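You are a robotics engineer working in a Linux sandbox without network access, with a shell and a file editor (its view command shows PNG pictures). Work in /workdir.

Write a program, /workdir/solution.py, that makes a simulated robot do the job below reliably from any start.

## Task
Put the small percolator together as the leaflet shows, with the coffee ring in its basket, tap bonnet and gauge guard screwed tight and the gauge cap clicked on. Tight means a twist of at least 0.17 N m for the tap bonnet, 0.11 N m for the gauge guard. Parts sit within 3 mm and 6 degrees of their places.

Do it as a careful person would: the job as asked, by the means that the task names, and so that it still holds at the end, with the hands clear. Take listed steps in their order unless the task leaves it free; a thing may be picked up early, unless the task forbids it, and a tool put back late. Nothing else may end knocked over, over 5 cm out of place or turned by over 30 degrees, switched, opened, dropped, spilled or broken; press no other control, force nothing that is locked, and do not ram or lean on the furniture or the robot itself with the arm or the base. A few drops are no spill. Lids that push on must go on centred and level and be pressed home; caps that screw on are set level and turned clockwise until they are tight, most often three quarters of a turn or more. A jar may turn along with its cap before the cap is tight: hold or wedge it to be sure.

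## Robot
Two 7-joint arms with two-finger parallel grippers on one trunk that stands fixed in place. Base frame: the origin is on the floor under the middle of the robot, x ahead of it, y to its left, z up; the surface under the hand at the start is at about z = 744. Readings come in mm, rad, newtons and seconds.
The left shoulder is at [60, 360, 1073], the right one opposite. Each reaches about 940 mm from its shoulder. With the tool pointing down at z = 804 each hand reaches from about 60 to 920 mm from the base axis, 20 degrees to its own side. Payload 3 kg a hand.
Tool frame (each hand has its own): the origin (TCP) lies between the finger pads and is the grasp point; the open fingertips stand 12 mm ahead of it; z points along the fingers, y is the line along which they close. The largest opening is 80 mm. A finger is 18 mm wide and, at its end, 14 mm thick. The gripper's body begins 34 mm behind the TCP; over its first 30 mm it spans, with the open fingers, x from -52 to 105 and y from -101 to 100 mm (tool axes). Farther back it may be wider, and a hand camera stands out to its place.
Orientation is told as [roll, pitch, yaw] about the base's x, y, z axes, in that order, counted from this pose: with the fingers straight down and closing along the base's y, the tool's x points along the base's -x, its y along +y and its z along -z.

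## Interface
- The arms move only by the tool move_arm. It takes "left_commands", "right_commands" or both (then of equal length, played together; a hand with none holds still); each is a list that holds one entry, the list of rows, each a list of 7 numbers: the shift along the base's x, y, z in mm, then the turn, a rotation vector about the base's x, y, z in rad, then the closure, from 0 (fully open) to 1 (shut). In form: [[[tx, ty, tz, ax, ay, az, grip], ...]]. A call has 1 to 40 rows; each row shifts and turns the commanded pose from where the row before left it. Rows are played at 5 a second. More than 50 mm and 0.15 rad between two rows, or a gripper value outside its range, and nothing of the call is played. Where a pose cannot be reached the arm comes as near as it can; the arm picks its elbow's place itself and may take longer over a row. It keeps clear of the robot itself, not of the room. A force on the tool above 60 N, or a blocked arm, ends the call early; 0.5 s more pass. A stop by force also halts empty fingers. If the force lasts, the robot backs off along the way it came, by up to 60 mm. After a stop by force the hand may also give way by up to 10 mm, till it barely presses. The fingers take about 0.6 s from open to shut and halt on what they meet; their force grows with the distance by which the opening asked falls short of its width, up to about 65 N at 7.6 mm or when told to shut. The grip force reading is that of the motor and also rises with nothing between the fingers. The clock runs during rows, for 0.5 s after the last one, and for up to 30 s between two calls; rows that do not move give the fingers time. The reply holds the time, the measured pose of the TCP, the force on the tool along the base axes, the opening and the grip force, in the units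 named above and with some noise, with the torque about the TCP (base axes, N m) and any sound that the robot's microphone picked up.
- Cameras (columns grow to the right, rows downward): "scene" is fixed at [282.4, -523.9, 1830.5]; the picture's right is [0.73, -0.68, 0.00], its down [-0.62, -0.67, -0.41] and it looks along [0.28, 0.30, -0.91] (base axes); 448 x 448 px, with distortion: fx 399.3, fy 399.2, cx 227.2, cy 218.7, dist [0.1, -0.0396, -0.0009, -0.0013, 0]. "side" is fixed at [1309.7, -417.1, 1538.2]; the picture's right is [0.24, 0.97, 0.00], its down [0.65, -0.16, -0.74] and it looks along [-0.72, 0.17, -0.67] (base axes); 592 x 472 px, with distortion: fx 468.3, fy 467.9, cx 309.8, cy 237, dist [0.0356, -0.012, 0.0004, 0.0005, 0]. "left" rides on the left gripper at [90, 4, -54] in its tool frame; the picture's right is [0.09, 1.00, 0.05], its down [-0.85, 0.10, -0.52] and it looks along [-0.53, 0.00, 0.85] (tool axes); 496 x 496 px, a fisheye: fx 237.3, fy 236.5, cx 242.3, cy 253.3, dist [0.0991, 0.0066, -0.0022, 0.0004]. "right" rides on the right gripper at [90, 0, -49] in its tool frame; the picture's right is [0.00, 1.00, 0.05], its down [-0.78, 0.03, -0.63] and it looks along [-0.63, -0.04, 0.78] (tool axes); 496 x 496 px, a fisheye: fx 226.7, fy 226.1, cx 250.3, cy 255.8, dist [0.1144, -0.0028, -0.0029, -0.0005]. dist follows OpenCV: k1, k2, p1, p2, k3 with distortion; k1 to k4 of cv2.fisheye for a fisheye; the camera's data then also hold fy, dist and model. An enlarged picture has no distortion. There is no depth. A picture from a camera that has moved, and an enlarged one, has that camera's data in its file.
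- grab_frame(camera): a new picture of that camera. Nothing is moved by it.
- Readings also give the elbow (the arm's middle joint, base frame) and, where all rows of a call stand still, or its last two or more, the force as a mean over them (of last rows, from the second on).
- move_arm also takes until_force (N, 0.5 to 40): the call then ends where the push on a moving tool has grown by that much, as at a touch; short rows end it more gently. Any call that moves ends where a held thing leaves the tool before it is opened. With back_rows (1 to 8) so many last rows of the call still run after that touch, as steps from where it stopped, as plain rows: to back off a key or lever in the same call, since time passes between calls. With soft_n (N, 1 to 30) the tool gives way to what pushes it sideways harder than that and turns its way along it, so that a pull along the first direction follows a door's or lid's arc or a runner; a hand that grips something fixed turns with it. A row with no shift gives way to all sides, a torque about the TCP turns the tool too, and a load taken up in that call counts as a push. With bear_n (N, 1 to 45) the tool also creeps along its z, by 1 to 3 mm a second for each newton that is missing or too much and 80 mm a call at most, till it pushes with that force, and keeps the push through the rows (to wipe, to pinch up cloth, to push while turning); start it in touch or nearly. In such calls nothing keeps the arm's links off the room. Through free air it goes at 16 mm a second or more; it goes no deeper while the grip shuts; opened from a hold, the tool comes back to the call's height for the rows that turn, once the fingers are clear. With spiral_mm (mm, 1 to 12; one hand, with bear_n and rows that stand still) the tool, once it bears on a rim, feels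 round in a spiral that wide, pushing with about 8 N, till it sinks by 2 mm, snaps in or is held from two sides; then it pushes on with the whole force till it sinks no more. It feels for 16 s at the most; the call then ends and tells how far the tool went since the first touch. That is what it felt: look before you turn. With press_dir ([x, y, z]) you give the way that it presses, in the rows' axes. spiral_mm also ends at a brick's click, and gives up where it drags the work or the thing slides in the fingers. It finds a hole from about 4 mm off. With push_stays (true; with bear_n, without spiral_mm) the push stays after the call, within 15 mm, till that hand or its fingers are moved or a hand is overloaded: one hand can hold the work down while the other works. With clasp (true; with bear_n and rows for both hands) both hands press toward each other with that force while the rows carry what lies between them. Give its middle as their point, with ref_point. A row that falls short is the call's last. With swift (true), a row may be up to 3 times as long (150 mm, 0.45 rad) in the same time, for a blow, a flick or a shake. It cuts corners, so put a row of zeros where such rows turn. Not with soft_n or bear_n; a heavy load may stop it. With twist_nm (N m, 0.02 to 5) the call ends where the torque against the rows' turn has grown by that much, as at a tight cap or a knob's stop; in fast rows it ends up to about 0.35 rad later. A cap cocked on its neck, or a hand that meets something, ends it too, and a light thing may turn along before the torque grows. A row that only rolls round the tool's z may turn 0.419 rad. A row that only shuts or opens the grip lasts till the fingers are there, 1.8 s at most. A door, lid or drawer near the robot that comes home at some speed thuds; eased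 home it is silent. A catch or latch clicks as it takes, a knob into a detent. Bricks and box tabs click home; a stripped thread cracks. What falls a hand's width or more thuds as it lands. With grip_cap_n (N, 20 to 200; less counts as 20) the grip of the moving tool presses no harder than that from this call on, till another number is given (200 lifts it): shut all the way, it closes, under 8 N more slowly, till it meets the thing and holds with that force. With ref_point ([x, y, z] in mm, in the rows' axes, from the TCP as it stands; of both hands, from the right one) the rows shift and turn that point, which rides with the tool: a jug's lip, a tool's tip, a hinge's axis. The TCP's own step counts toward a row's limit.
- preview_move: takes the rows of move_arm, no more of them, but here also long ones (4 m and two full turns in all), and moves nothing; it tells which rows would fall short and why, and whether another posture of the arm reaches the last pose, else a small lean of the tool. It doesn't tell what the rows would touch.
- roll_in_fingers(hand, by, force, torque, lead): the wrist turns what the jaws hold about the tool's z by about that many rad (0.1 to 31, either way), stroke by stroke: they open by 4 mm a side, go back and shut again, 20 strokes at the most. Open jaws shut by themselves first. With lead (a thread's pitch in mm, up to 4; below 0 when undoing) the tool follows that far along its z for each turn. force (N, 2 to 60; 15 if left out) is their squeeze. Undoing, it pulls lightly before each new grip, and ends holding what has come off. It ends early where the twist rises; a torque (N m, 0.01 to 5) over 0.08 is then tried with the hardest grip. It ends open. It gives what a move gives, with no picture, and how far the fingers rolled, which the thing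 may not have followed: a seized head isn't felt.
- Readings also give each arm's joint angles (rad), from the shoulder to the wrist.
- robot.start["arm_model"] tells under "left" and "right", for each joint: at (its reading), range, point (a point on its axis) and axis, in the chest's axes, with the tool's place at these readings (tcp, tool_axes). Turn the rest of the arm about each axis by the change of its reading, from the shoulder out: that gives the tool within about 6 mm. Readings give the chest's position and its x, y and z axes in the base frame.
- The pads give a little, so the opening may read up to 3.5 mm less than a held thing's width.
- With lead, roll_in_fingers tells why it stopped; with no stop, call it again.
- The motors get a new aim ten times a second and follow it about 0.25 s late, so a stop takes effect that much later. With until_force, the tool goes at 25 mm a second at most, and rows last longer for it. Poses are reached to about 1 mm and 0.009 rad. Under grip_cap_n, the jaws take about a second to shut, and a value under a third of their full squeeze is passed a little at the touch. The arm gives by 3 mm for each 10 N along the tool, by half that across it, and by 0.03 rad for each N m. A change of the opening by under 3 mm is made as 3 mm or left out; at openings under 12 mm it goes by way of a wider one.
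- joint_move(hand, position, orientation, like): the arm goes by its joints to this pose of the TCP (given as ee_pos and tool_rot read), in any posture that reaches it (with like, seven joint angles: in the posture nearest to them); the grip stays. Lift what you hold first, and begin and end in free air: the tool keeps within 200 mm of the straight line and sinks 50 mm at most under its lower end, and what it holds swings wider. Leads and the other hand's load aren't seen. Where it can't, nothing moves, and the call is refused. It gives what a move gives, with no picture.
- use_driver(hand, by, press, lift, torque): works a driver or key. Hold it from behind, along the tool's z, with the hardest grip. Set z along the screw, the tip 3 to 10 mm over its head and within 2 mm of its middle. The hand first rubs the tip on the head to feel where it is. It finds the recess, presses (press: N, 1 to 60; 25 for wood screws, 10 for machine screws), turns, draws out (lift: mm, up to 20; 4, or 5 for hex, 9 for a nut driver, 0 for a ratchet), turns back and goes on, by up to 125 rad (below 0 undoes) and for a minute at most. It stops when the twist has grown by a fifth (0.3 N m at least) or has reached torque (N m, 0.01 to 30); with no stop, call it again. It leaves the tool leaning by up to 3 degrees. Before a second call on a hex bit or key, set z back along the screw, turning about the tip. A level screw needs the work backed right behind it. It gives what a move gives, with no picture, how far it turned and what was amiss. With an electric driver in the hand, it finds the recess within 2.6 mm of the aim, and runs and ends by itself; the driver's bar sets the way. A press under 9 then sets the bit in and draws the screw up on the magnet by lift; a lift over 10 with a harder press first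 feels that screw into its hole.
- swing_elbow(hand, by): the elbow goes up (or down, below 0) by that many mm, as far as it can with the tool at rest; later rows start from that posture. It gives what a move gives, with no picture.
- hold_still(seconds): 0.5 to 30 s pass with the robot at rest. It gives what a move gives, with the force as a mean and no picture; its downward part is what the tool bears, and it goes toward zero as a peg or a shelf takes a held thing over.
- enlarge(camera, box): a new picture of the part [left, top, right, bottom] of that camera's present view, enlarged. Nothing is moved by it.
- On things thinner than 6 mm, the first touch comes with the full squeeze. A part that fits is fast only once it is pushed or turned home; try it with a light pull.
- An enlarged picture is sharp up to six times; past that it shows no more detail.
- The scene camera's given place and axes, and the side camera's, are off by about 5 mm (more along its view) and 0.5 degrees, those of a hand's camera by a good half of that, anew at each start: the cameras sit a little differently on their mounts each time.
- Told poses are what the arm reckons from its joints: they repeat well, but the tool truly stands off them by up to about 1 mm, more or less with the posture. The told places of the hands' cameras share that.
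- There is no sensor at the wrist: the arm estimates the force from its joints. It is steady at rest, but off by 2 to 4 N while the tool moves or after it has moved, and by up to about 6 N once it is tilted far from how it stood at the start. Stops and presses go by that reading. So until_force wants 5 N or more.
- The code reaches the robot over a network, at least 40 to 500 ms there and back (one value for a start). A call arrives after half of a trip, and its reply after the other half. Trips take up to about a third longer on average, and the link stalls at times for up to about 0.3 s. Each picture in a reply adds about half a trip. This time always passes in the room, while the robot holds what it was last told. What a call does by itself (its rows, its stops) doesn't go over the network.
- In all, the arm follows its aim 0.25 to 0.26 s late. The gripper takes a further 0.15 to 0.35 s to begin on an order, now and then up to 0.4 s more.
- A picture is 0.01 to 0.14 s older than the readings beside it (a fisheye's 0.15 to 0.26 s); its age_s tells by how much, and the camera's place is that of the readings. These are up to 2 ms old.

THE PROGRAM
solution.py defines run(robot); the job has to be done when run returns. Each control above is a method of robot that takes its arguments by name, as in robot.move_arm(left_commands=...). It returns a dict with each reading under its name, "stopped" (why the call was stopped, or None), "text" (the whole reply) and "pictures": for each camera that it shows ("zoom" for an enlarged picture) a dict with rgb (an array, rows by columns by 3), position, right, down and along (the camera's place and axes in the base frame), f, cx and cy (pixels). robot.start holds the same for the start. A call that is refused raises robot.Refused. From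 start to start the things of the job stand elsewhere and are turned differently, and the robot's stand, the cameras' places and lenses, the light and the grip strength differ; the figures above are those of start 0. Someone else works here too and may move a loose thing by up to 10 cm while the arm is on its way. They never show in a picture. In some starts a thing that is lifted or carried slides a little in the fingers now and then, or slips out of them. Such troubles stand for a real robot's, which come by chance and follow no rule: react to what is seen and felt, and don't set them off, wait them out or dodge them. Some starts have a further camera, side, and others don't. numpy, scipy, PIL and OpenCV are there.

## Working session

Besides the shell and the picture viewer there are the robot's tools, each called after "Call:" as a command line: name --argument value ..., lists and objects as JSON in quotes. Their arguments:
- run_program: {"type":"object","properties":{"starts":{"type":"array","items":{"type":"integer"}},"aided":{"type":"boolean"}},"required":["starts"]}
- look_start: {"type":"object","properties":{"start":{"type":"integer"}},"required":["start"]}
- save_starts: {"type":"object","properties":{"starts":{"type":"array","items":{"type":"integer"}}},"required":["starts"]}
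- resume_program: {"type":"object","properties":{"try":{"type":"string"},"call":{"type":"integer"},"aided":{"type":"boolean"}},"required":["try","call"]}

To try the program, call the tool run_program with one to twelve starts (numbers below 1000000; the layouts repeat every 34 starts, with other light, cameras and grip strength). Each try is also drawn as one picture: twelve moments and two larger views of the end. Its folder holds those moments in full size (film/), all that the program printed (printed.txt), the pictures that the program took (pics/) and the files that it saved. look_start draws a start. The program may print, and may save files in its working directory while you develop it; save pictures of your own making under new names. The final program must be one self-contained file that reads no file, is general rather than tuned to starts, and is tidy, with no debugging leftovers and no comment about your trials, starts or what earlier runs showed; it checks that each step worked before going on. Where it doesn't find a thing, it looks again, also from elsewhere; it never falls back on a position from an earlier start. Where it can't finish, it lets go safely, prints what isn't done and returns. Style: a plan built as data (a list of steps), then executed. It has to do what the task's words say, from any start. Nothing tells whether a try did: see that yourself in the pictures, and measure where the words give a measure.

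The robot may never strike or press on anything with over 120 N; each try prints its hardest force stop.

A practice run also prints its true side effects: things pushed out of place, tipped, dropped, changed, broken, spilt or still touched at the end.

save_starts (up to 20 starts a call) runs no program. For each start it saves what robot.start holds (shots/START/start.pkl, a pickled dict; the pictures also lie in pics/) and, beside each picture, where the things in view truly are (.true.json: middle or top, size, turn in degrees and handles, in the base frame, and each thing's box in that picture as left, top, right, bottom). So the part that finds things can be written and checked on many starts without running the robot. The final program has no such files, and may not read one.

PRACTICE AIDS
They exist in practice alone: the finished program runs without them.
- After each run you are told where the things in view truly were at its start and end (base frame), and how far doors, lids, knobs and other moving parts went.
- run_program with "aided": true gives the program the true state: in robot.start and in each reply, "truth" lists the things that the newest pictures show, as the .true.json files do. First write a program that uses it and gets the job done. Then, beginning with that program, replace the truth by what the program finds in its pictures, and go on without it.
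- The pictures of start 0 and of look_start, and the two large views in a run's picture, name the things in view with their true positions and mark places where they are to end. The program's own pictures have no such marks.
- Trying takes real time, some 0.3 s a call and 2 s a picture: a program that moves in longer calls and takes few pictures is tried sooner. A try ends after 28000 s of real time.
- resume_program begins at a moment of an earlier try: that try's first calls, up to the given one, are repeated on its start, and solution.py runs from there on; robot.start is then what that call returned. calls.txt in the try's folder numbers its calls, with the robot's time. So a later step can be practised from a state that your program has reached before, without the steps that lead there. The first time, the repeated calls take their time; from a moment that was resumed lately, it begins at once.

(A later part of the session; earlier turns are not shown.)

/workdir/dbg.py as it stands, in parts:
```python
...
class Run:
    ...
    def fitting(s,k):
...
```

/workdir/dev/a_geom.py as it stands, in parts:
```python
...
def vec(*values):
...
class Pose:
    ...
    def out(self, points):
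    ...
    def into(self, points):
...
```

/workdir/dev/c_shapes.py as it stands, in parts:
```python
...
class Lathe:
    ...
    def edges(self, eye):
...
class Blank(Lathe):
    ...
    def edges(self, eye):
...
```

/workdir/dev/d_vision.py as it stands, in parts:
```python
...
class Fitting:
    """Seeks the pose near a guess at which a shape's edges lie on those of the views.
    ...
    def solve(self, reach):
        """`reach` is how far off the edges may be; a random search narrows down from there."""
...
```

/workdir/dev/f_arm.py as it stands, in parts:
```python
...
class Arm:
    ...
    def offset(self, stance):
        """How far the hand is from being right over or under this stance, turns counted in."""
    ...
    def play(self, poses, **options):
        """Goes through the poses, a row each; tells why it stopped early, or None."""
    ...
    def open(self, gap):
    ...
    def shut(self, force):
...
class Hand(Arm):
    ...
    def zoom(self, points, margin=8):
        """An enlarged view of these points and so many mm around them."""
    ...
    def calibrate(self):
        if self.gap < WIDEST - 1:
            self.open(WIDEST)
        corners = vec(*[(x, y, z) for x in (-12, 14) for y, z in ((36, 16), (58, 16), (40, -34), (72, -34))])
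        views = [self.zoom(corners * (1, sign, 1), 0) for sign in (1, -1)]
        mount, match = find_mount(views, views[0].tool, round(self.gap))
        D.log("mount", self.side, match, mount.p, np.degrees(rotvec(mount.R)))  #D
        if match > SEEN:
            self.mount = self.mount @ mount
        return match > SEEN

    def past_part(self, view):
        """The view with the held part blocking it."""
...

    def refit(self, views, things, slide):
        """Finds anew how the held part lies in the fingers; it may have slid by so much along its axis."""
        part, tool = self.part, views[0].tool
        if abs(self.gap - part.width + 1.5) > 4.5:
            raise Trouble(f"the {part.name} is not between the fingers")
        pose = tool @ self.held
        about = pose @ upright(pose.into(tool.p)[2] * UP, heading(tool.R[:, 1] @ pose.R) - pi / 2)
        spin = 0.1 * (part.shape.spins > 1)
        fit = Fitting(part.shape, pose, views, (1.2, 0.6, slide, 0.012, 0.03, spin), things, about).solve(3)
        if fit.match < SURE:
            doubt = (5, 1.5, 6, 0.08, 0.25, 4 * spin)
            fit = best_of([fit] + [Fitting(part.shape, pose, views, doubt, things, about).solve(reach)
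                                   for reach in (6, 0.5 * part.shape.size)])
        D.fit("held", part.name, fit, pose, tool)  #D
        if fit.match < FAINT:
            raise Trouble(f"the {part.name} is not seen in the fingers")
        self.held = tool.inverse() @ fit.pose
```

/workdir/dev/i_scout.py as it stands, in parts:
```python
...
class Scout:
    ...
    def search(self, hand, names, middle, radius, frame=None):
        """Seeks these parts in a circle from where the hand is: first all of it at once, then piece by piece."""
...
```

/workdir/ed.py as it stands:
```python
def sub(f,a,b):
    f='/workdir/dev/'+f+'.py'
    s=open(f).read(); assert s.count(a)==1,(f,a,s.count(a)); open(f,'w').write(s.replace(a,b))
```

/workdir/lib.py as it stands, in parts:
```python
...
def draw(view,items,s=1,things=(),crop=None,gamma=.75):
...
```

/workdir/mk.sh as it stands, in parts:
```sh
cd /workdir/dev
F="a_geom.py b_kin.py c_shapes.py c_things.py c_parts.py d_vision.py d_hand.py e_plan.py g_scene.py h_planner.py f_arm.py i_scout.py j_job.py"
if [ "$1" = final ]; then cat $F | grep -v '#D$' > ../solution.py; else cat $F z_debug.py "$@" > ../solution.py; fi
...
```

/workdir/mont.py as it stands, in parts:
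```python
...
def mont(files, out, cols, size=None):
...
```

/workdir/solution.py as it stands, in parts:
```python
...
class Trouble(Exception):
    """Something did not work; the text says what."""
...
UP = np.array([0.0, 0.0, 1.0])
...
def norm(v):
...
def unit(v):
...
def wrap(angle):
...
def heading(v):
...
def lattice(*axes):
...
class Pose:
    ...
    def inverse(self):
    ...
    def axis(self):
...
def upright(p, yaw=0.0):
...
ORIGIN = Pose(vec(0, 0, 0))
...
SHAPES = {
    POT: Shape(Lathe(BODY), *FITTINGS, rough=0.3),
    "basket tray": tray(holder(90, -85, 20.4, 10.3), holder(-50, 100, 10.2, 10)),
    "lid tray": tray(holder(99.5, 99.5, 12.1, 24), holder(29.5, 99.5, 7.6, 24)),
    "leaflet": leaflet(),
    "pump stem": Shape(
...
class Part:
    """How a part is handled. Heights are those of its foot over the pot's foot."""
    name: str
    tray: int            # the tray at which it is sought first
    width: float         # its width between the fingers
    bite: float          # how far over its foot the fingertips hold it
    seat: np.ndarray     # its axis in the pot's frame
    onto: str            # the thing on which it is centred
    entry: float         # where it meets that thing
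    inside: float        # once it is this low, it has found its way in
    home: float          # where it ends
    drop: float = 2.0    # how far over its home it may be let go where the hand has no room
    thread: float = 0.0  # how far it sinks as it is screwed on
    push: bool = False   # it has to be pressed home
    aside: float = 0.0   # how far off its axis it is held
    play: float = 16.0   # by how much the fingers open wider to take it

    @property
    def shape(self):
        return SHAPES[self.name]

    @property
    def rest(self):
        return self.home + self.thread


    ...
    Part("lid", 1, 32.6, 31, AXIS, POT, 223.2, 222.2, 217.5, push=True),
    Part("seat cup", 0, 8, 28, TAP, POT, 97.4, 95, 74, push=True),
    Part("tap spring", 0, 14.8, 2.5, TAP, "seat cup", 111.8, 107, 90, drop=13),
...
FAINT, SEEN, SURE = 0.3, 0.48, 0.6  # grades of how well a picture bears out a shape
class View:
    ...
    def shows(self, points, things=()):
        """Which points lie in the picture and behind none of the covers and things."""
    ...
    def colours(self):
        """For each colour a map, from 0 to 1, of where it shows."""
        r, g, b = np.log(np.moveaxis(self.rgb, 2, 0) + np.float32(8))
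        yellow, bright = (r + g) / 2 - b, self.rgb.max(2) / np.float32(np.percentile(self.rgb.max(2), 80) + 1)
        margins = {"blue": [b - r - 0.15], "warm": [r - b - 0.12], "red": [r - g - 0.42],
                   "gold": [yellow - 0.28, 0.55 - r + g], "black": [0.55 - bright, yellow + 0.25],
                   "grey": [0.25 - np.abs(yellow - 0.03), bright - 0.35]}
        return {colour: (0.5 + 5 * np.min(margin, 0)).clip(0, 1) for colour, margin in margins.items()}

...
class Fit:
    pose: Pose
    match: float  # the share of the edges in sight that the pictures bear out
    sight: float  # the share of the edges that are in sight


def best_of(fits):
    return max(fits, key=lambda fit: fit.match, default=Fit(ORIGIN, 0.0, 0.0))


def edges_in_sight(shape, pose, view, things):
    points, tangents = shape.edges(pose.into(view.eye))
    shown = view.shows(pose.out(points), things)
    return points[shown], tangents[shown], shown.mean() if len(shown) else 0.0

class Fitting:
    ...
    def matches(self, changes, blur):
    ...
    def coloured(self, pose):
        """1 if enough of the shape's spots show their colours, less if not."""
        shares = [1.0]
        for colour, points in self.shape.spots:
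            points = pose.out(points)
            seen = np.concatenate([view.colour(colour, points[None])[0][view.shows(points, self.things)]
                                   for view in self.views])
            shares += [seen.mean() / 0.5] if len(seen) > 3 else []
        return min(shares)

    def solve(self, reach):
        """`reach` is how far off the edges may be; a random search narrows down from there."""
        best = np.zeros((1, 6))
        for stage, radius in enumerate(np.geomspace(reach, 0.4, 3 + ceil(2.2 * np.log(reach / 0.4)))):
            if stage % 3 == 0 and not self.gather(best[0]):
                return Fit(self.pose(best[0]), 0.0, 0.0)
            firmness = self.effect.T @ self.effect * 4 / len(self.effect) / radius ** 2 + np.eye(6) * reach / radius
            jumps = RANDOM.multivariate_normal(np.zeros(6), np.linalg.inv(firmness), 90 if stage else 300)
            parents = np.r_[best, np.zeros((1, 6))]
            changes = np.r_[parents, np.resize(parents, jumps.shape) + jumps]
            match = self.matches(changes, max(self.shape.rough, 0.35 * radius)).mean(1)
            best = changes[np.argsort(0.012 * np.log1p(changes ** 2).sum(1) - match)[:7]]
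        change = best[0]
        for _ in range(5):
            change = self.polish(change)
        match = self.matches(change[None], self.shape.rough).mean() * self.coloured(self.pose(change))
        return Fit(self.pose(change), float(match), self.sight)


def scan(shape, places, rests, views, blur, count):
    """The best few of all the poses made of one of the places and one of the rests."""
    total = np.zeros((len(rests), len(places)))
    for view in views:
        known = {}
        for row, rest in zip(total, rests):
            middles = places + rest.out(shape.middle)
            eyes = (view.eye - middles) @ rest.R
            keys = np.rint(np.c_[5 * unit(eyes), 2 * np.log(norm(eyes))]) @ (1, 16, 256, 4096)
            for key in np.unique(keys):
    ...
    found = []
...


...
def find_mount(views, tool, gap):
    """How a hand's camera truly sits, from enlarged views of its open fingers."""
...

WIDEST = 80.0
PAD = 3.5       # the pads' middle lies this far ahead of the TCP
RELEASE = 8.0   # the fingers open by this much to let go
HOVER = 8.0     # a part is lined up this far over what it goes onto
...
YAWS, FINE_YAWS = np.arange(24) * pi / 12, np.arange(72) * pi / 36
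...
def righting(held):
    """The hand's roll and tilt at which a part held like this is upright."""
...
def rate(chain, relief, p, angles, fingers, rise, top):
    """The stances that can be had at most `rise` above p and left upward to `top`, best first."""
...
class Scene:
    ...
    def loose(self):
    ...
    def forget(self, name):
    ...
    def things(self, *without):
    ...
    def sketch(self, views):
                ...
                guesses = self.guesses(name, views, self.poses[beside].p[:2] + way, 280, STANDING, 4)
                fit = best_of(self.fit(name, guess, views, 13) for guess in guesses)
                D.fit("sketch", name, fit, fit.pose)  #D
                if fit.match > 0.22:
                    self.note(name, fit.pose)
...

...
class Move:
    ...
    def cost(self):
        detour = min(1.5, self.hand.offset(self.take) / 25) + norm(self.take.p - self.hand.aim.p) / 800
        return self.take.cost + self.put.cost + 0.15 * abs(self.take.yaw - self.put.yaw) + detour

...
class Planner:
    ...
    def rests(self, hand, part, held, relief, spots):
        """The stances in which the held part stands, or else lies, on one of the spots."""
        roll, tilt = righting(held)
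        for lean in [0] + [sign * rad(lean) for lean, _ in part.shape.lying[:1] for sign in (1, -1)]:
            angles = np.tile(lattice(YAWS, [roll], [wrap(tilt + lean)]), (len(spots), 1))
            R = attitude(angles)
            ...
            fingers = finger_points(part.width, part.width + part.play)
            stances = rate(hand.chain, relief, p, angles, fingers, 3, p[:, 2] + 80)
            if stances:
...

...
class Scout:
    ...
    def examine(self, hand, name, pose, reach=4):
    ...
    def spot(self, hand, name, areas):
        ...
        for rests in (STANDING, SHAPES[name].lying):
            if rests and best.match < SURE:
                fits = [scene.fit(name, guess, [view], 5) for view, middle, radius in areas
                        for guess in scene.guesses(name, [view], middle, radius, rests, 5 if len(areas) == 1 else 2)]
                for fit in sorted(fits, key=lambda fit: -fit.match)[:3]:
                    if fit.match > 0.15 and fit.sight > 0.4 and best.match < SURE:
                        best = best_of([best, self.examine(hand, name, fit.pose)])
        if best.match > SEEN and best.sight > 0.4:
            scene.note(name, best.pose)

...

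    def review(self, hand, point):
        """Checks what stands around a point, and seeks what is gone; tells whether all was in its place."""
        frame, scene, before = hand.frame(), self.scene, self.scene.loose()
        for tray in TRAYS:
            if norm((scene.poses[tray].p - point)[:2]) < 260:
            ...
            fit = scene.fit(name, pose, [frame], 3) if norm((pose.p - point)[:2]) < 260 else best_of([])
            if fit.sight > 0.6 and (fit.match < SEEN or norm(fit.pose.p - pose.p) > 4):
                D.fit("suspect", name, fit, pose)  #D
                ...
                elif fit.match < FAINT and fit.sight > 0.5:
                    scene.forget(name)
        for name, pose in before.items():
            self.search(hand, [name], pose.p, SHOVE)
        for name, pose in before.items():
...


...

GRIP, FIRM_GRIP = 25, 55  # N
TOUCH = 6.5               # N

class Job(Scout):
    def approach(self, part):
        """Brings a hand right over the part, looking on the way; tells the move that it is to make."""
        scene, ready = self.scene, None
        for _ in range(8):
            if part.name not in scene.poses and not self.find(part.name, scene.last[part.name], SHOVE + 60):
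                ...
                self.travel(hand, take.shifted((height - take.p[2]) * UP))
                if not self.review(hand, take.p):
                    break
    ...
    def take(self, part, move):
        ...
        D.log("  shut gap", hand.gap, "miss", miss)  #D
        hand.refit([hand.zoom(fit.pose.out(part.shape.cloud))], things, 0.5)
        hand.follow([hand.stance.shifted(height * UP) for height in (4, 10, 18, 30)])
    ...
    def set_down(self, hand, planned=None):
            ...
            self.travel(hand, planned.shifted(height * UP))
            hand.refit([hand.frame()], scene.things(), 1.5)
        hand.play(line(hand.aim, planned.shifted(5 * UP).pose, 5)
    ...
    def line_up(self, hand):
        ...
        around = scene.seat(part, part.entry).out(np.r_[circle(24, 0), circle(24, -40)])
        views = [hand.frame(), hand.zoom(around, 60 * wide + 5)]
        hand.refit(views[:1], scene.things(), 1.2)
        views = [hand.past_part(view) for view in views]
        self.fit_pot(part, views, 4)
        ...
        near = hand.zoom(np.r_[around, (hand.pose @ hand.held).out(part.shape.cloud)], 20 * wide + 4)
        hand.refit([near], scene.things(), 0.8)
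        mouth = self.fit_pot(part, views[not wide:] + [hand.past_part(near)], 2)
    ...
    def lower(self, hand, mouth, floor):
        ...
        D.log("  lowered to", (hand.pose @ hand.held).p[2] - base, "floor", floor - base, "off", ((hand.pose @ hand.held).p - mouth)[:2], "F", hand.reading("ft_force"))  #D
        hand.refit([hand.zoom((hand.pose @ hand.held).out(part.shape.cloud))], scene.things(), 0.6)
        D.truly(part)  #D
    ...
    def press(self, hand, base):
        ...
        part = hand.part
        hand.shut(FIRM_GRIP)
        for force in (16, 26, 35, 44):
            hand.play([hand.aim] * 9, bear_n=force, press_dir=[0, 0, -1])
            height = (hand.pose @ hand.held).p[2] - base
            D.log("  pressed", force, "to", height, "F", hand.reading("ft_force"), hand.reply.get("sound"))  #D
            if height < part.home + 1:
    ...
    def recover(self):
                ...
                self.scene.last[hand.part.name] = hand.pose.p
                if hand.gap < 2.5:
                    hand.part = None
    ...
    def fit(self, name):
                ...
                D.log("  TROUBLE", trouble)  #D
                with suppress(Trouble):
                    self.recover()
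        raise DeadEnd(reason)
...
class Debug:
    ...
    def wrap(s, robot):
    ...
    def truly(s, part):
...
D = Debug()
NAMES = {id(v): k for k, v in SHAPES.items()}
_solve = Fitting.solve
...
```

View /workdir/v/dbg.png

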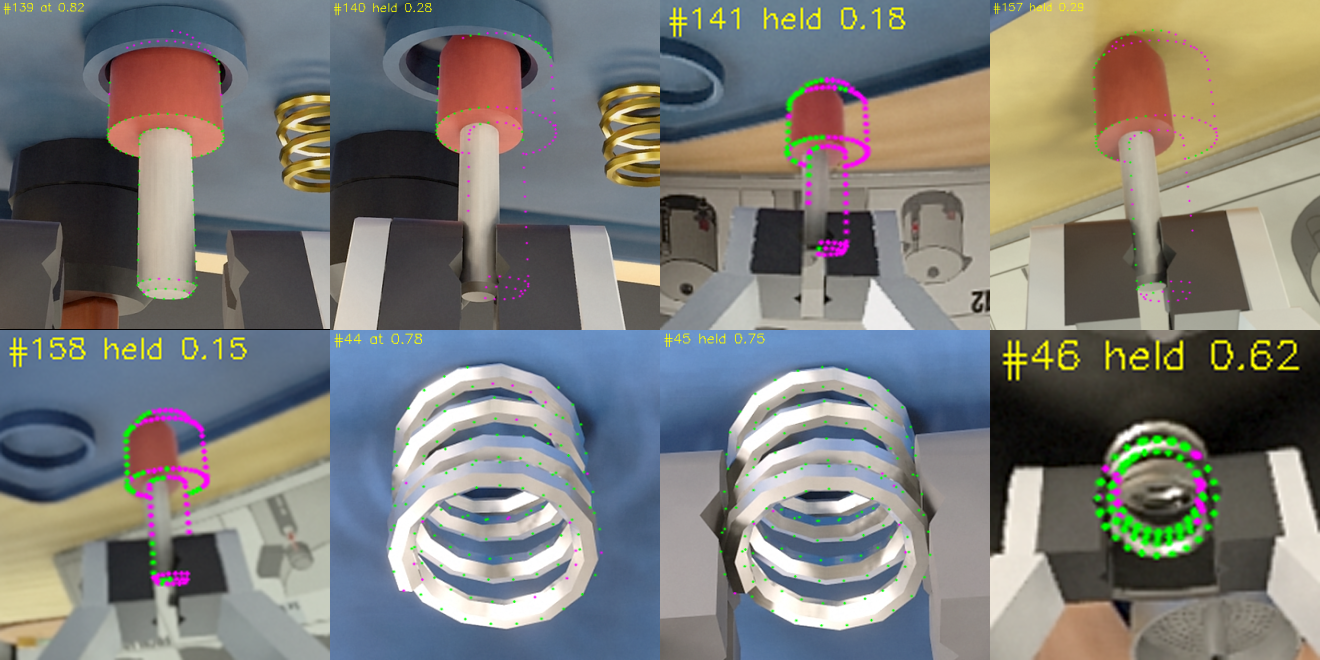

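```bash
cd /workdir && python3 - <<'EOF'
from ed import sub
sub('c_shapes','''        self.yaws, self.spins, self.rough = yaws, spins, rough
''','''        self.yaws, self.spins, self.rough, self.scale = yaws, spins, rough, vec(1, 1, 1)
''')
sub('c_shapes','''    def hides(self, eye, points):
        sights, hidden''','''    def squeezed(self, share):
        """The shape pressed together along its y."""
        shape = copy(self)
        shape.scale = vec(1, share, 1)
        return shape

    def hides(self, eye, points):
        eye, points = eye / self.scale, points / self.scale
        sights, hidden''')
sub('c_shapes','''piece.edges(piece.at.into(eye))) for piece in self.pieces]
        points = np.concatenate([at.out(points) for at, points, _ in found])
        tangents = np.concatenate([tangents @ at.R.T for at, _, tangents in found])''','''piece.edges(piece.at.into(eye / self.scale))) for piece in self.pieces]
        points = np.concatenate([at.out(points) for at, points, _ in found]) * self.scale
        tangents = np.concatenate([tangents @ at.R.T for at, _, tangents in found]) * self.scale''')
EOF
cat > t25.py <<'EOF'
from dbg import *
ims=[]
for d,k in (('016_start8',140),('016_start13',157),('016_start2',162)):
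    r=Run(d); F,reach,p=r.fitting(k); g=F.about@F.within; g=Pose(g.p,F.about.R); best=None
    for s in (.5,.55,.6,.65,.7,.75,.8):
        sh=F.shape.squeezed(s); f=Fitting(sh,g,F.views,(2,4,1,.02,.03,0),F.things,F.about).solve(5); print(d,s,round(f.match,2),end=' | ')
        if not best or f.match>best[0].match: best=f,sh
    print(); ims.append(draw(F.views[0],[(best[1],best[0].pose)],1,F.things,40))
mont(ims,'v/dbg.png',3,(330,330))
EOF
export OMP_NUM_THREADS=1; python3 t25.py | sed 's/016_start//g'; grep -i -A12 "cup" runs/012_start8/printed.txt | cut -c1-170 | head -40
```

```text
8 0.5 0.43 | 8 0.55 0.38 | 8 0.6 0.43 | 8 0.65 0.52 | 8 0.7 0.75 | 8 0.75 0.67 | 8 0.8 0.49 | 
13 0.5 0.38 | 13 0.55 0.42 | 13 0.6 0.46 | 13 0.65 0.68 | 13 0.7 0.63 | 13 0.75 0.42 | 13 0.8 0.37 | 
2 0.5 0.33 | 2 0.55 0.34 | 2 0.6 0.54 | 2 0.65 0.62 | 2 0.7 0.41 | 2 0.75 0.25 | 2 0.8 0.28 | 
```

```bash
cd /workdir && grep -h " > \|TROUBLE\|BLOCKED\|NOT SEATED\|FIND" runs/016_start{2,13,8}/log.txt | cut -c1-150 | awk '{k=$0; sub(/^ *[0-9]+ +[0-9]+/,"",k); if(k!=p) print; p=k}' | head -40; grep -h "held" runs/016_start{2,13}/log.txt | grep -v "seat cup" | cut -c1-120 | awk '{print}' | python3 -c "
import sys,re
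for l in sys.stdin:
    d=[float(x) for x in re.search(r'd \[(.*?)\]',l).group(1).split()]; lean=float(re.search(r'lean (\S+)',l).group(1))
    if abs(d[0])>1.5 or abs(d[2])>1.5 or lean>2.5: print(l,end='')
"
```

```text
 127  152    > move_arm stopped in row 35 (left hand): the force on the tool changed by as much as was asked; the commanded pose now l
 219  275 FIND seat cup [487.83 441.61 742.72] 120.0
 244  309   TROUBLE the seat cup is not seen in the fingers
  62   44 FIND coffee ring [ 706.66 -416.96  734.36] 300
  76   55 FIND bonnet [524.67 149.49 734.36] 300
  98  105    > move_arm stopped in row 16 (left hand): the force on the tool changed by as much as was asked; the commanded pose now l
 196  241    > move_arm stopped in row 4 (right hand): the held thing left the tool; the commanded pose is now the measured one
 196  241   TROUBLE the right arm was held up on its way (stopped in row 4 (right hand): the held thing left the tool; the commanded pose is now the m
 201  248 FIND spreader plate [501.6 126.  800.9] 180.0
 263  338    > move_arm stopped in row 13 (right hand): the force on the tool changed by as much as was asked; the commanded pose now 
 288  373   TROUBLE the seat cup is not seen in the fingers
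 335  423    > move_arm stopped in row 6 (left hand): the force on the tool changed by as much as was asked; the commanded pose now li
 355  438 FIND bonnet [399.21 209.   756.08] 120.0
 366  464 FIND bonnet [397.13 209.55 756.23] 120.0
 377  487 FIND bonnet [396.93 209.57 756.42] 120.0
 389  511 FIND bonnet [396.9  209.76 756.1 ] 120.0
 400  534 FIND bonnet [397.33 209.35 756.34] 120.0
 411  558 FIND bonnet [397.02 209.58 756.32] 120.0
 421  580 FIND bonnet [397.1  209.55 756.59] 120.0
 432  603 FIND bonnet [397.25 209.37 756.37] 120.0
 435  612   TROUBLE no hand got over the seat cup
 447  628 FIND bonnet [397.   209.44 756.5 ] 120.0
 458  652 FIND bonnet [397.17 209.5  756.53] 120.0
 469  675 FIND bonnet [397.09 209.52 756.28] 120.0
 479  698 FIND bonnet [396.98 209.64 756.65] 120.0
 489  720 FIND bonnet [397.25 209.58 756.33] 120.0
 500  743 FIND bonnet [397.06 209.31 756.33] 120.0
 511  766 FIND bonnet [397.18 209.46 756.32] 120.0
 521  790 FIND bonnet [397.36 209.36 756.62] 120.0
 524  798   TROUBLE no hand got over the seat cup
 533  814 FIND bonnet [397.18 209.74 756.28] 120.0
 544  838 FIND bonnet [397.16 209.6  756.24] 120.0
 554  860 FIND bonnet [397.25 209.46 756.56] 120.0
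 563  882 FIND bonnet [397.23 209.81 756.5 ] 120.0
 573  904 FIND bonnet [397.04 209.73 756.51] 120.0
 582  926 FIND bonnet [397.17 209.65 756.34] 120.0
 591  947 FIND bonnet [397.08 209.68 756.13] 120.0
 601  969 FIND bonnet [397.16 209.53 756.77] 120.0
 604  977   TROUBLE no hand got over the seat cup
 181  265    > move_arm stopped in row 13 (right hand): the force on the tool changed by as much as was asked; the commanded pose now 
  70   61     held pump stem m 0.54 s 0.67 d [ 2.4 -0.2 -2.3] lean 1.7 err [ 2.9  0.5 -2.7] #46
  75   72     held pump stem m 0.61 s 1.00 d [-0.9 -0.1  2.1] lean 0.7 err [ 2.6  0.3 -0.2] #47
 100  106     held stem spring m 0.43 s 1.00 d [ 0.8 -0.4 -1. ] lean 3.9 err [ 1.7  0.9 -1.2] #63
 102  109     held stem spring m 0.54 s 1.00 d [-0.6  0.3  0.9] lean 3.8 err [1.8 0.8 0.7] #66
 150  180     held coffee ring m 0.71 s 0.81 d [ 0.3  0.4 -2.6] lean 5.0 err [2.1 0.7 1. ] #100
 167  209     held coffee ring m 0.78 s 0.79 d [1.9 0.9 0.6] lean 0.8 err [ 0.8 -1.4  0.1] #96Traceback (most recent call last):
  File "<string>", line 4, in <module>
    d=[float(x) for x in re.search(r'd \[(.*?)\]',l).group(1).split()]; lean=float(re.search(r'lean (\S+)',l).group(1))
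                         ^^^^^^^^^^^^^^^^^^^^^^^^^^^^^^^^^
AttributeError: 'NoneType' object has no attribute 'group'
```

```bash
cd /workdir && awk '$1>=190 && $1<=235' runs/016_start13/log.txt | cut -c1-150 | grep -v "refine"; echo; awk '$1>=352 && $1<=366' runs/016_start13/log.txt | cut -c1-150;  awk '$1<=82' runs/016_start13/log.txt | grep "ring\|bonnet\|FIND" | grep -v spring | cut -c1-120
```

```text
 190  232     examine tap spring m 0.51 s 1.00 d [0.9 2.6 0.1] lean 0.0 err [-0.3  2.8 -1.4] #115
 191  232  plan right direct [30.  0.  0.] [30. -0.  0.] 0.64
 193  237     at spreader plate m 0.73 s 1.00 d [ 0.1 -0.1  0.4] lean 0.0 err [ 0.6 -1.3 -0. ] #117
 194  239   shut gap 26.3 miss [-0.34  1.15 -0.35]
 195  239     held spreader plate m 0.81 s 0.91 d [ 0.1 -1.3  0.4] lean 0.3 err [ 0.8 -1.5  0. ] #118
 196  241    > move_arm stopped in row 4 (right hand): the held thing left the tool; the commanded pose is now the measured one
 196  241   TROUBLE the right arm was held up on its way (stopped in row 4 (right hand): the held thing left the tool; the commanded pose is now the m
 197  243   travel right [501.49 125.86 801.15] [60.  0.  0.]
 201  248 FIND spreader plate [501.6 126.  800.9] 180.0
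 203  255   travel left [559.16 190.35 969.36] [45.  0.  0.]
 208  263     examine spreader plate m 0.86 s 1.00 d [-0.1  1.1  0.1] lean 0.0 err [ 1.3 -0.8 -1.6] #119
 208  263  plan left direct [-30.   0.   0.] [-30.  -0.   0.] 2.64
 209  265   travel left [501.32  78.17 919.36] [-30.   0.   0.]
 217  273     suspect seat cup m 0.47 s 1.00 d [-1.2 -0.8 -0. ] lean 0.0 err [-1.  -0.7 -2.4] #121
 218  273     examine seat cup m 0.74 s 1.00 d [-1.2 -1.2 -0. ] lean 0.0 err [-1.  -1.  -2.4] #122
 218  273   travel left [501.32  78.17 814.36] [-30.   0.   0.]
 220  275     suspect seat cup m 0.41 s 0.91 d [-0.  -0.4  0. ] lean 0.0 err [-1.  -1.5 -2.4] #124
 221  275     examine seat cup m 0.74 s 0.76 d [ 0.6 -0.1  0. ] lean 0.0 err [-0.4 -1.1 -2.4] #125
 222  275  plan left direct [-30.   0.   0.] [-30.  -0.   0.] 0.94
 224  280     at spreader plate m 0.77 s 0.85 d [ 0.1 -0.1  0.1] lean 0.0 err [ 1.2 -1.1 -1.5] #127
 225  282   shut gap 25.9 miss [-0.12 -0.29 -0.95]
 226  282     held spreader plate m 0.75 s 0.94 d [ 0.1 -0.8  0.4] lean 0.2 err [ 1.  -0.9 -1.5] #128
 227  284   travel left [ 662.19 -120.45 1015.87] [-30.   0.   0.]
 235  292     held spreader plate m 0.66 s 0.93 d [-0.3 -0.2 -0. ] lean 0.2 err [ 1.  -0.9 -1.6] #129
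 235  292     pot percolator m 0.64 s 0.63 d [ 0.8 -0.3 -0.5] lean 0.3 err [-0.9 -1.6 -0.9] #130
 235  292     onto basket m 0.75 s 0.29 d [ 0.5 -0.5  0.1] lean 0.3 err [ 0.4 -1.2  0.1] #131
 235  292   travel left [ 663.09 -121.08  973.37] [-30.  -0.   0.]

 353  438     examine seat cup m 0.15 s 1.00 d [ 0.3  0.5 -0. ] lean 0.0 err [-6.2  9.2  8.2] #185
 354  438     examine seat cup m 0.14 s 1.00 d [ 0.3  0.5 -0. ] lean 0.0 err [-6.2  9.2  8.2] #186
 355  438     examine seat cup m 0.82 s 1.00 d [-0.2 -0.1  0. ] lean 90.4 err [-0.6  1.3 -1.6] #187
 355  438 FIND bonnet [399.21 209.   756.08] 120.0
 355  438   travel left [381.54 124.49 969.36] [-105.    0.    0.]
 359  449     examine bonnet m 0.77 s 1.00 d [ 0.  -0.3  0.7] lean 90.3 err [-0.4 -0.2 -1.9] #188
 359  449  plan left direct [-230.    0.   22.] [-150.    0.  -68.] 20.28
 359  449   travel left [578.63 163.24 919.36] [-230.    0.   22.]
 362  464     refine basket tray m 0.82 s 0.68 d [-0.4  0.1  0.1] lean 0.0 err [ 0.   1.1 -1.3] #189
 362  464     suspect tap spring m 0.20 s 1.00 d [-0.6  2.1  0. ] lean 0.0 err [-0.8  2.3 -1.4] #190
 363  464     examine tap spring m 0.60 s 1.00 d [-0.9  1.5 -0. ] lean 0.0 err [-1.   1.7 -1.5] #191
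 363  464     suspect bonnet m 0.00 s 0.98 d [ 1.6  0.8 -0.4] lean 89.3 err [ 1.3  0.6 -2.3] #192
 364  464     examine bonnet m 0.00 s 1.00 d [1.6 0.6 1. ] lean 91.1 err [ 1.2  0.4 -0.9] #193
 366  464     examine bonnet m 0.06 s 1.00 d [-0.1 -0.3  0.1] lean 90.4 err [-51.3  -3.   -6.8] #194
 366  464 FIND bonnet [397.13 209.55 756.23] 120.0
 366  464   travel left [379.46 125.05 969.36] [-105.    0.    0.]
  35   20     examine bonnet m 0.21 s 0.26 d [0.4 2.7 0. ] lean 0.0 err [14.4 -3.1  7.9] #17
  36   20     examine bonnet m 0.21 s 0.31 d [ 1.  -2.2 -0. ] lean 0.0 err [14.3 -3.4  7.9] #18
  37   20     examine bonnet m 0.37 s 0.22 d [-0.3  0.7  0.1] lean 89.7 err [ 0.2 -1.4 -2.3] #19
  38   20     examine bonnet m 0.38 s 0.17 d [-0.9  0.5  0.1] lean 89.2 err [-0.2 -1.2 -3.4] #20
  39   20     examine bonnet m 0.28 s 0.22 d [-0.4  0.5  0.1] lean 88.7 err [-0.3 -1.5 -3.3] #21
  50   44     examine coffee ring m 0.19 s 0.76 d [-1.4  2.9  0. ] lean 0.0 err [173.6  43.8  -1.6] #31
  51   44     examine coffee ring m 0.13 s 0.77 d [-1.5  0.7 -0. ] lean 0.0 err [ 13.5 -96.   -1.6] #32
  52   44     examine coffee ring m 0.09 s 0.90 d [ 1.3 -0.3 -0. ] lean 0.0 err [  28.6 -183.4   -1.7] #33
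  62   44     examine coffee ring m 0.95 s 0.23 d [ 0.5 -0.1 -0. ] lean 0.0 err [-3.2  1.3 -1.6] #36
  62   44 FIND coffee ring [ 706.66 -416.96  734.36] 300
  65   55     examine coffee ring m 0.81 s 1.00 d [ 1.2 -0.1 -0.1] lean 0.0 err [-1.3  0.  -1.8] #37
  66   55     examine bonnet m 0.14 s 0.39 d [2.7 1.6 0. ] lean 0.0 err [ 561.2 -591.6    3.8] #38
  74   55     examine bonnet m 0.22 s 0.55 d [ 0.1 -1.9 -0. ] lean 0.0 err [ 190.3 -372.2    3.7] #39
  75   55     examine bonnet m 0.14 s 0.59 d [1.1 0.9 0. ] lean 0.0 err [ 541.  -584.2    3.8] #40
  76   55     examine bonnet m 0.12 s 0.56 d [1.4 2.1 0. ] lean 0.0 err [ 540.6 -584.1    3.7] #41
  76   55 FIND bonnet [524.67 149.49 734.36] 300
  80   76     examine bonnet m 0.55 s 1.00 d [-1.9  1.7  0.8] lean 90.9 err [ 1.9 -1.  -2.6] #42
  81   76     examine bonnet m 0.31 s 1.00 d [-0.5 -2.6  0.6] lean 100.8 err [ 3.6 -4.8 -3.2] #43
  82   76     examine bonnet m 0.61 s 1.00 d [0.3 0.7 0.6] lean 90.3 err [ 1.7 -0.9 -2.1] #44
```

```bash
cd /workdir && export OMP_NUM_THREADS=1; SIZE=280 python3 dbg.py 016_start2:144b,151b,159b,158 016_start13:193b,188b,185,187b
```

```text
(no output)
```

View /workdir/v/dbg.png

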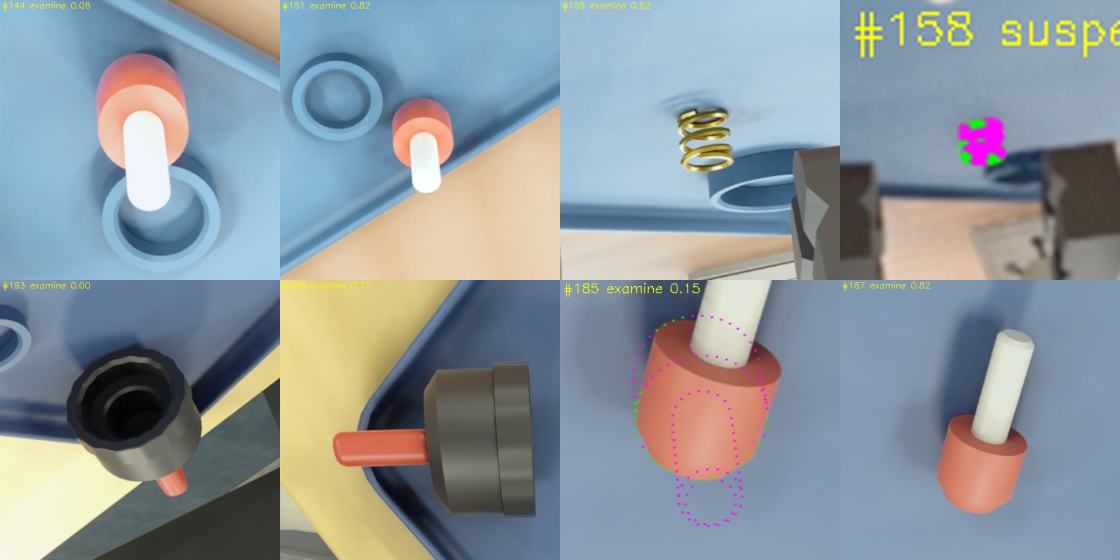

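```bash
cd /workdir && python3 - <<'EOF'
from ed import sub
sub('d_vision','''    sight: float  # the share of the edges that are in sight


def best_of(fits):
    return max(fits, key=lambda fit: fit.match, default=Fit(ORIGIN, 0.0, 0.0))
''','''    sight: float  # the share of the edges that are in sight
    colour: float = 1.0  # less than 1 if the shape's colours do not show

    def likeness(self, weight):
        """The match, with this weight given to the colours."""
        return self.match * (1 - weight * (1 - self.colour))


def best_of(fits, weight=0.0):
    return max(fits, key=lambda fit: fit.likeness(weight), default=Fit(ORIGIN, 0.0, 0.0))
''')
sub('d_vision','"red": [r - g - 0.42]','"red": [r - g - 0.34]')
sub('d_vision','''        """1 if enough of the shape's spots show their colours, less if not."""
        shares = [1.0]
        for colour, points in self.shape.spots:
            points = pose.out(points)
            seen = np.concatenate([view.colour(colour, points[None])[0][view.shows(points, self.things)]
                                   for view in self.views])
            shares += [seen.mean() / 0.5] if len(seen) > 3 else []
        return min(shares)
''','''        shares = [1.0]
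        for colour, points in self.shape.spots:
            points, seen = pose.out(points), []
            for view in self.views:
                shown = view.shows(points + 13 * unit(view.eye - points), [*self.things, (self.shape, pose)])
                seen += list(view.colour(colour, points[None])[0][shown])
            shares += [np.mean(seen) / 0.5] if len(seen) > 2 else []
        return min(shares)
''')
sub('d_vision','''        match = self.matches(change[None], self.shape.rough).mean() * self.coloured(self.pose(change))
        return Fit(self.pose(change), float(match), self.sight)''','''        match = float(self.matches(change[None], self.shape.rough).mean())
        return Fit(self.pose(change), match, self.sight, self.coloured(self.pose(change)))''')
sub('g_scene','''                fit = best_of(self.fit(name, guess, views, 13) for guess in guesses)''','''                fit = best_of((self.fit(name, guess, views, 13) for guess in guesses), 1)''')
sub('g_scene','''if fit.match > 0.22:''','''if fit.likeness(1) > 0.22:''')
sub('i_scout','''            if rests and best.match < SURE:''','''            if rests and best.likeness(0.35) < SURE:''')
sub('i_scout','''                for fit in sorted(fits, key=lambda fit: -fit.match)[:3]:
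                    if fit.match > 0.15 and fit.sight > 0.4 and best.match < SURE:
                        best = best_of([best, self.examine(hand, name, fit.pose)])
        if best.match > SEEN and best.sight > 0.4:''','''                for fit in sorted(fits, key=lambda fit: -fit.likeness(0.75))[:3]:
                    if fit.likeness(0.75) > 0.15 and fit.sight > 0.4 and best.likeness(0.35) < SURE:
                        best = best_of([best, self.examine(hand, name, fit.pose)], 0.35)
        if best.likeness(0.35) > SEEN and best.sight > 0.4:''')
sub('i_scout','''    def review(self, hand, point):
        """Checks what stands around a point, and seeks what is gone; tells whether all was in its place."""
        frame, scene, before = hand.frame(), self.scene, self.scene.loose()
''','''    def review(self, hand, point, sought):
        """Checks what stands around a point and seeks, once, what is gone; tells whether all was in its place."""
        frame, scene = hand.frame(), self.scene
        before = {name: pose for name, pose in scene.loose().items() if name not in sought}
''')
sub('i_scout','''            if fit.sight > 0.6 and (fit.match < SEEN or norm(fit.pose.p - pose.p) > 4):''','''            if fit.sight > 0.6 and (fit.likeness(0.75) < SEEN or norm(fit.pose.p - pose.p) > 4):''')
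sub('i_scout','''                    scene.forget(name)
''','''                    scene.forget(name)
                    sought.add(name)
''')
sub('j_job','''        scene, ready = self.scene, None
''','''        scene, ready, sought = self.scene, None, set()
''')
sub('j_job','self.review(hand, take.p)','self.review(hand, take.p, sought)')
sub('c_parts','''    push: bool = False   # it has to be pressed home
''','''    push: bool = False   # it has to be pressed home
    soft: bool = False   # the fingers press it flat
''')
sub('c_parts','95, 74, push=True)','95, 74, push=True, soft=True)')
sub('f_arm','''        mount, match = find_mount(''','''        for view in views:
            view.covers = []
        mount, match = find_mount(''')
s=open('dev/f_arm.py').read()
i=s.index('    def refit(')
s=s[:i]+'''    def refit(self, things, slide, view=None):
        """Finds anew how the held part lies in the fingers; it may have slid by so much along its axis."""
        part = self.part
        if not max(EMPTY, part.width - 7) < self.gap < part.width + 3:
            raise Trouble(f"the {part.name} is not between the fingers")
        view = view or self.zoom((self.pose @ self.held).out(part.shape.cloud))
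        tool, pose, spin = view.tool, view.tool @ self.held, 0.1 * (part.shape.spins > 1)
        about = pose @ upright(pose.into(tool.p)[2] * UP, heading(tool.R[:, 1] @ pose.R) - pi / 2)
        shapes = [part.shape]
        if part.soft:
            pose, shapes = Pose(pose.p, about.R), [part.shape.squeezed((self.gap + give) / part.width) for give in (0.8, 1.2, 1.7)]
        fit = best_of(Fitting(shape, pose, [view], (1.2, 0.6, slide, 0.012, 0.03, spin), things, about).solve(3) for shape in shapes)
        if fit.match < SURE:
            slid = best_of(Fitting(shape, pose, [view], (5, 1.5, 6, 0.08, 0.25, 4 * spin), things, about).solve(reach)
                           for shape in shapes for reach in (6, 0.5 * part.shape.size))
            fit = slid if slid.match > fit.match + 0.04 else fit
        D.fit("held", part.name, fit, pose, tool)  #D
        if fit.match < FAINT:
            raise Trouble(f"the {part.name} is not seen in the fingers")
        self.held = tool.inverse() @ fit.pose


'''
open('dev/f_arm.py','w').write(s)
sub('e_plan','''WIDEST = 80.0
''','''WIDEST = 80.0
EMPTY = 1.5     # shut fingers that are nearer to each other hold nothing
''')
sub('j_job','hand.refit([hand.zoom(fit.pose.out(part.shape.cloud))], things, 0.5)','hand.refit(things, 0.5)')
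sub('j_job','''            hand.refit([hand.frame()], scene.things(), 1.5)''','''            with suppress(Trouble):
                hand.refit(scene.things(), 1.5)''')
sub('j_job','''        views = [hand.frame(), hand.zoom(around, 60 * wide + 5)]
        hand.refit(views[:1], scene.things(), 1.2)
        views = [hand.past_part(view) for view in views]''','''        hand.refit(scene.things(), 1.2)
        views = [hand.past_part(view) for view in (hand.frame(), hand.zoom(around, 60 * wide + 5))]''')
sub('j_job','hand.refit([near], scene.things(), 0.8)','hand.refit(scene.things(), 0.8, near)')
sub('j_job','hand.refit([hand.zoom((hand.pose @ hand.held).out(part.shape.cloud))], scene.things(), 0.6)','hand.refit(scene.things(), 0.6)')
sub('j_job','if hand.gap < 2.5:','if hand.gap < EMPTY:')
sub('j_job','''        hand.shut(FIRM_GRIP)
        for force in (16, 26, 35, 44):
            hand.play([hand.aim] * 9, bear_n=force, press_dir=[0, 0, -1])''','''        for force in (16, 26, 35, 44):
            hand.play([hand.aim] * 9, bear_n=force, press_dir=[0, 0, -1], grip_cap_n=max(GRIP, 1.4 * force))''')
sub('j_job','''hand.reply.get("sound"))  #D''','''"gap", hand.gap, hand.reply["text"][-200:].split("\\n")[-1]); hand.zoom((hand.pose @ hand.held).out(part.shape.cloud), 20); D.truly(part)  #D''')
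sub('j_job','GRIP, FIRM_GRIP = 25, 55  # N\nTOUCH = 6.5               # N','GRIP, TOUCH = 25, 6.5  # N')
sub('h_planner','''        detour = min(1.5, self.hand.offset(self.take) / 25) + norm(self.take.p - self.hand.aim.p) / 800''','''        detour = min(3, self.hand.offset(self.take) / 8) + norm(self.take.p - self.hand.aim.p) / 800''')
sub('h_planner','''        """The stances in which the held part stands, or else lies, on one of the spots."""
        roll, tilt = righting(held)
        for lean in [0] + [sign * rad(lean) for lean, _ in part.shape.lying[:1] for sign in (1, -1)]:
            angles = np.tile(lattice(YAWS, [roll], [wrap(tilt + lean)]), (len(spots), 1))''','''        """The stances in which the held part stands on one of the spots, or else lies on it, or else touches it."""
        roll, tilt = righting(held)
        for lean in [0] + [sign * rad(lean) for lean, _ in part.shape.lying[:1] for sign in (1, -1)] + [-tilt]:
            angles = np.tile(lattice(YAWS, [roll], [wrap(tilt + lean)]), (len(spots), 1))''')
sub('h_planner','stances = rate(hand.chain, relief, p, angles, fingers, 3, p[:, 2] + 80)','stances = rate(hand.chain, relief, p, angles, fingers, 12 if lean == -tilt else 3, p[:, 2] + 80)')
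sub('z_debug','''NAMES = {id(v): k for k, v in SHAPES.items()}''','''NAMES = {id(v): k for k, v in SHAPES.items()}''')
EOF
cat > dev/x3.py <<'EOF'
PLAN = [s for s in PLAN if s[1:2] not in (("pump stem",), ("stem spring",), ("basket",), ("coffee ring",), ("spreader plate",))]
EOF
cat mk.sh; sh mk.sh x3; python3 -m py_compile solution.py; tail -3 solution.py
```

```text
cd /workdir/dev
F="a_geom.py b_kin.py c_shapes.py c_things.py c_parts.py d_vision.py d_hand.py e_plan.py g_scene.py h_planner.py f_arm.py i_scout.py j_job.py"
if [ "$1" = final ]; then cat $F | grep -v '#D$' > ../solution.py; else cat $F z_debug.py "$@" > ../solution.py; fi
python -c "import ast;ast.parse(open('../solution.py').read())" && wc -l ../solution.py; python -m pyflakes ../solution.py 2>/dev/null | head
1874 ../solution.py
    try: _run(robot)
    except Exception: print(traceback.format_exc()[-900:]); D.log(traceback.format_exc())
    D.log("END"); pickle.dump((D.views, D.fits), open("debug.pkl", "wb"))cat: x3: No such file or directory
```

```bash
cd /workdir && sh mk.sh x3.py && tail -1 solution.py
```

```text
1875 ../solution.py
PLAN = [s for s in PLAN if s[1:2] not in (("pump stem",), ("stem spring",), ("basket",), ("coffee ring",), ("spreader plate",))]
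```

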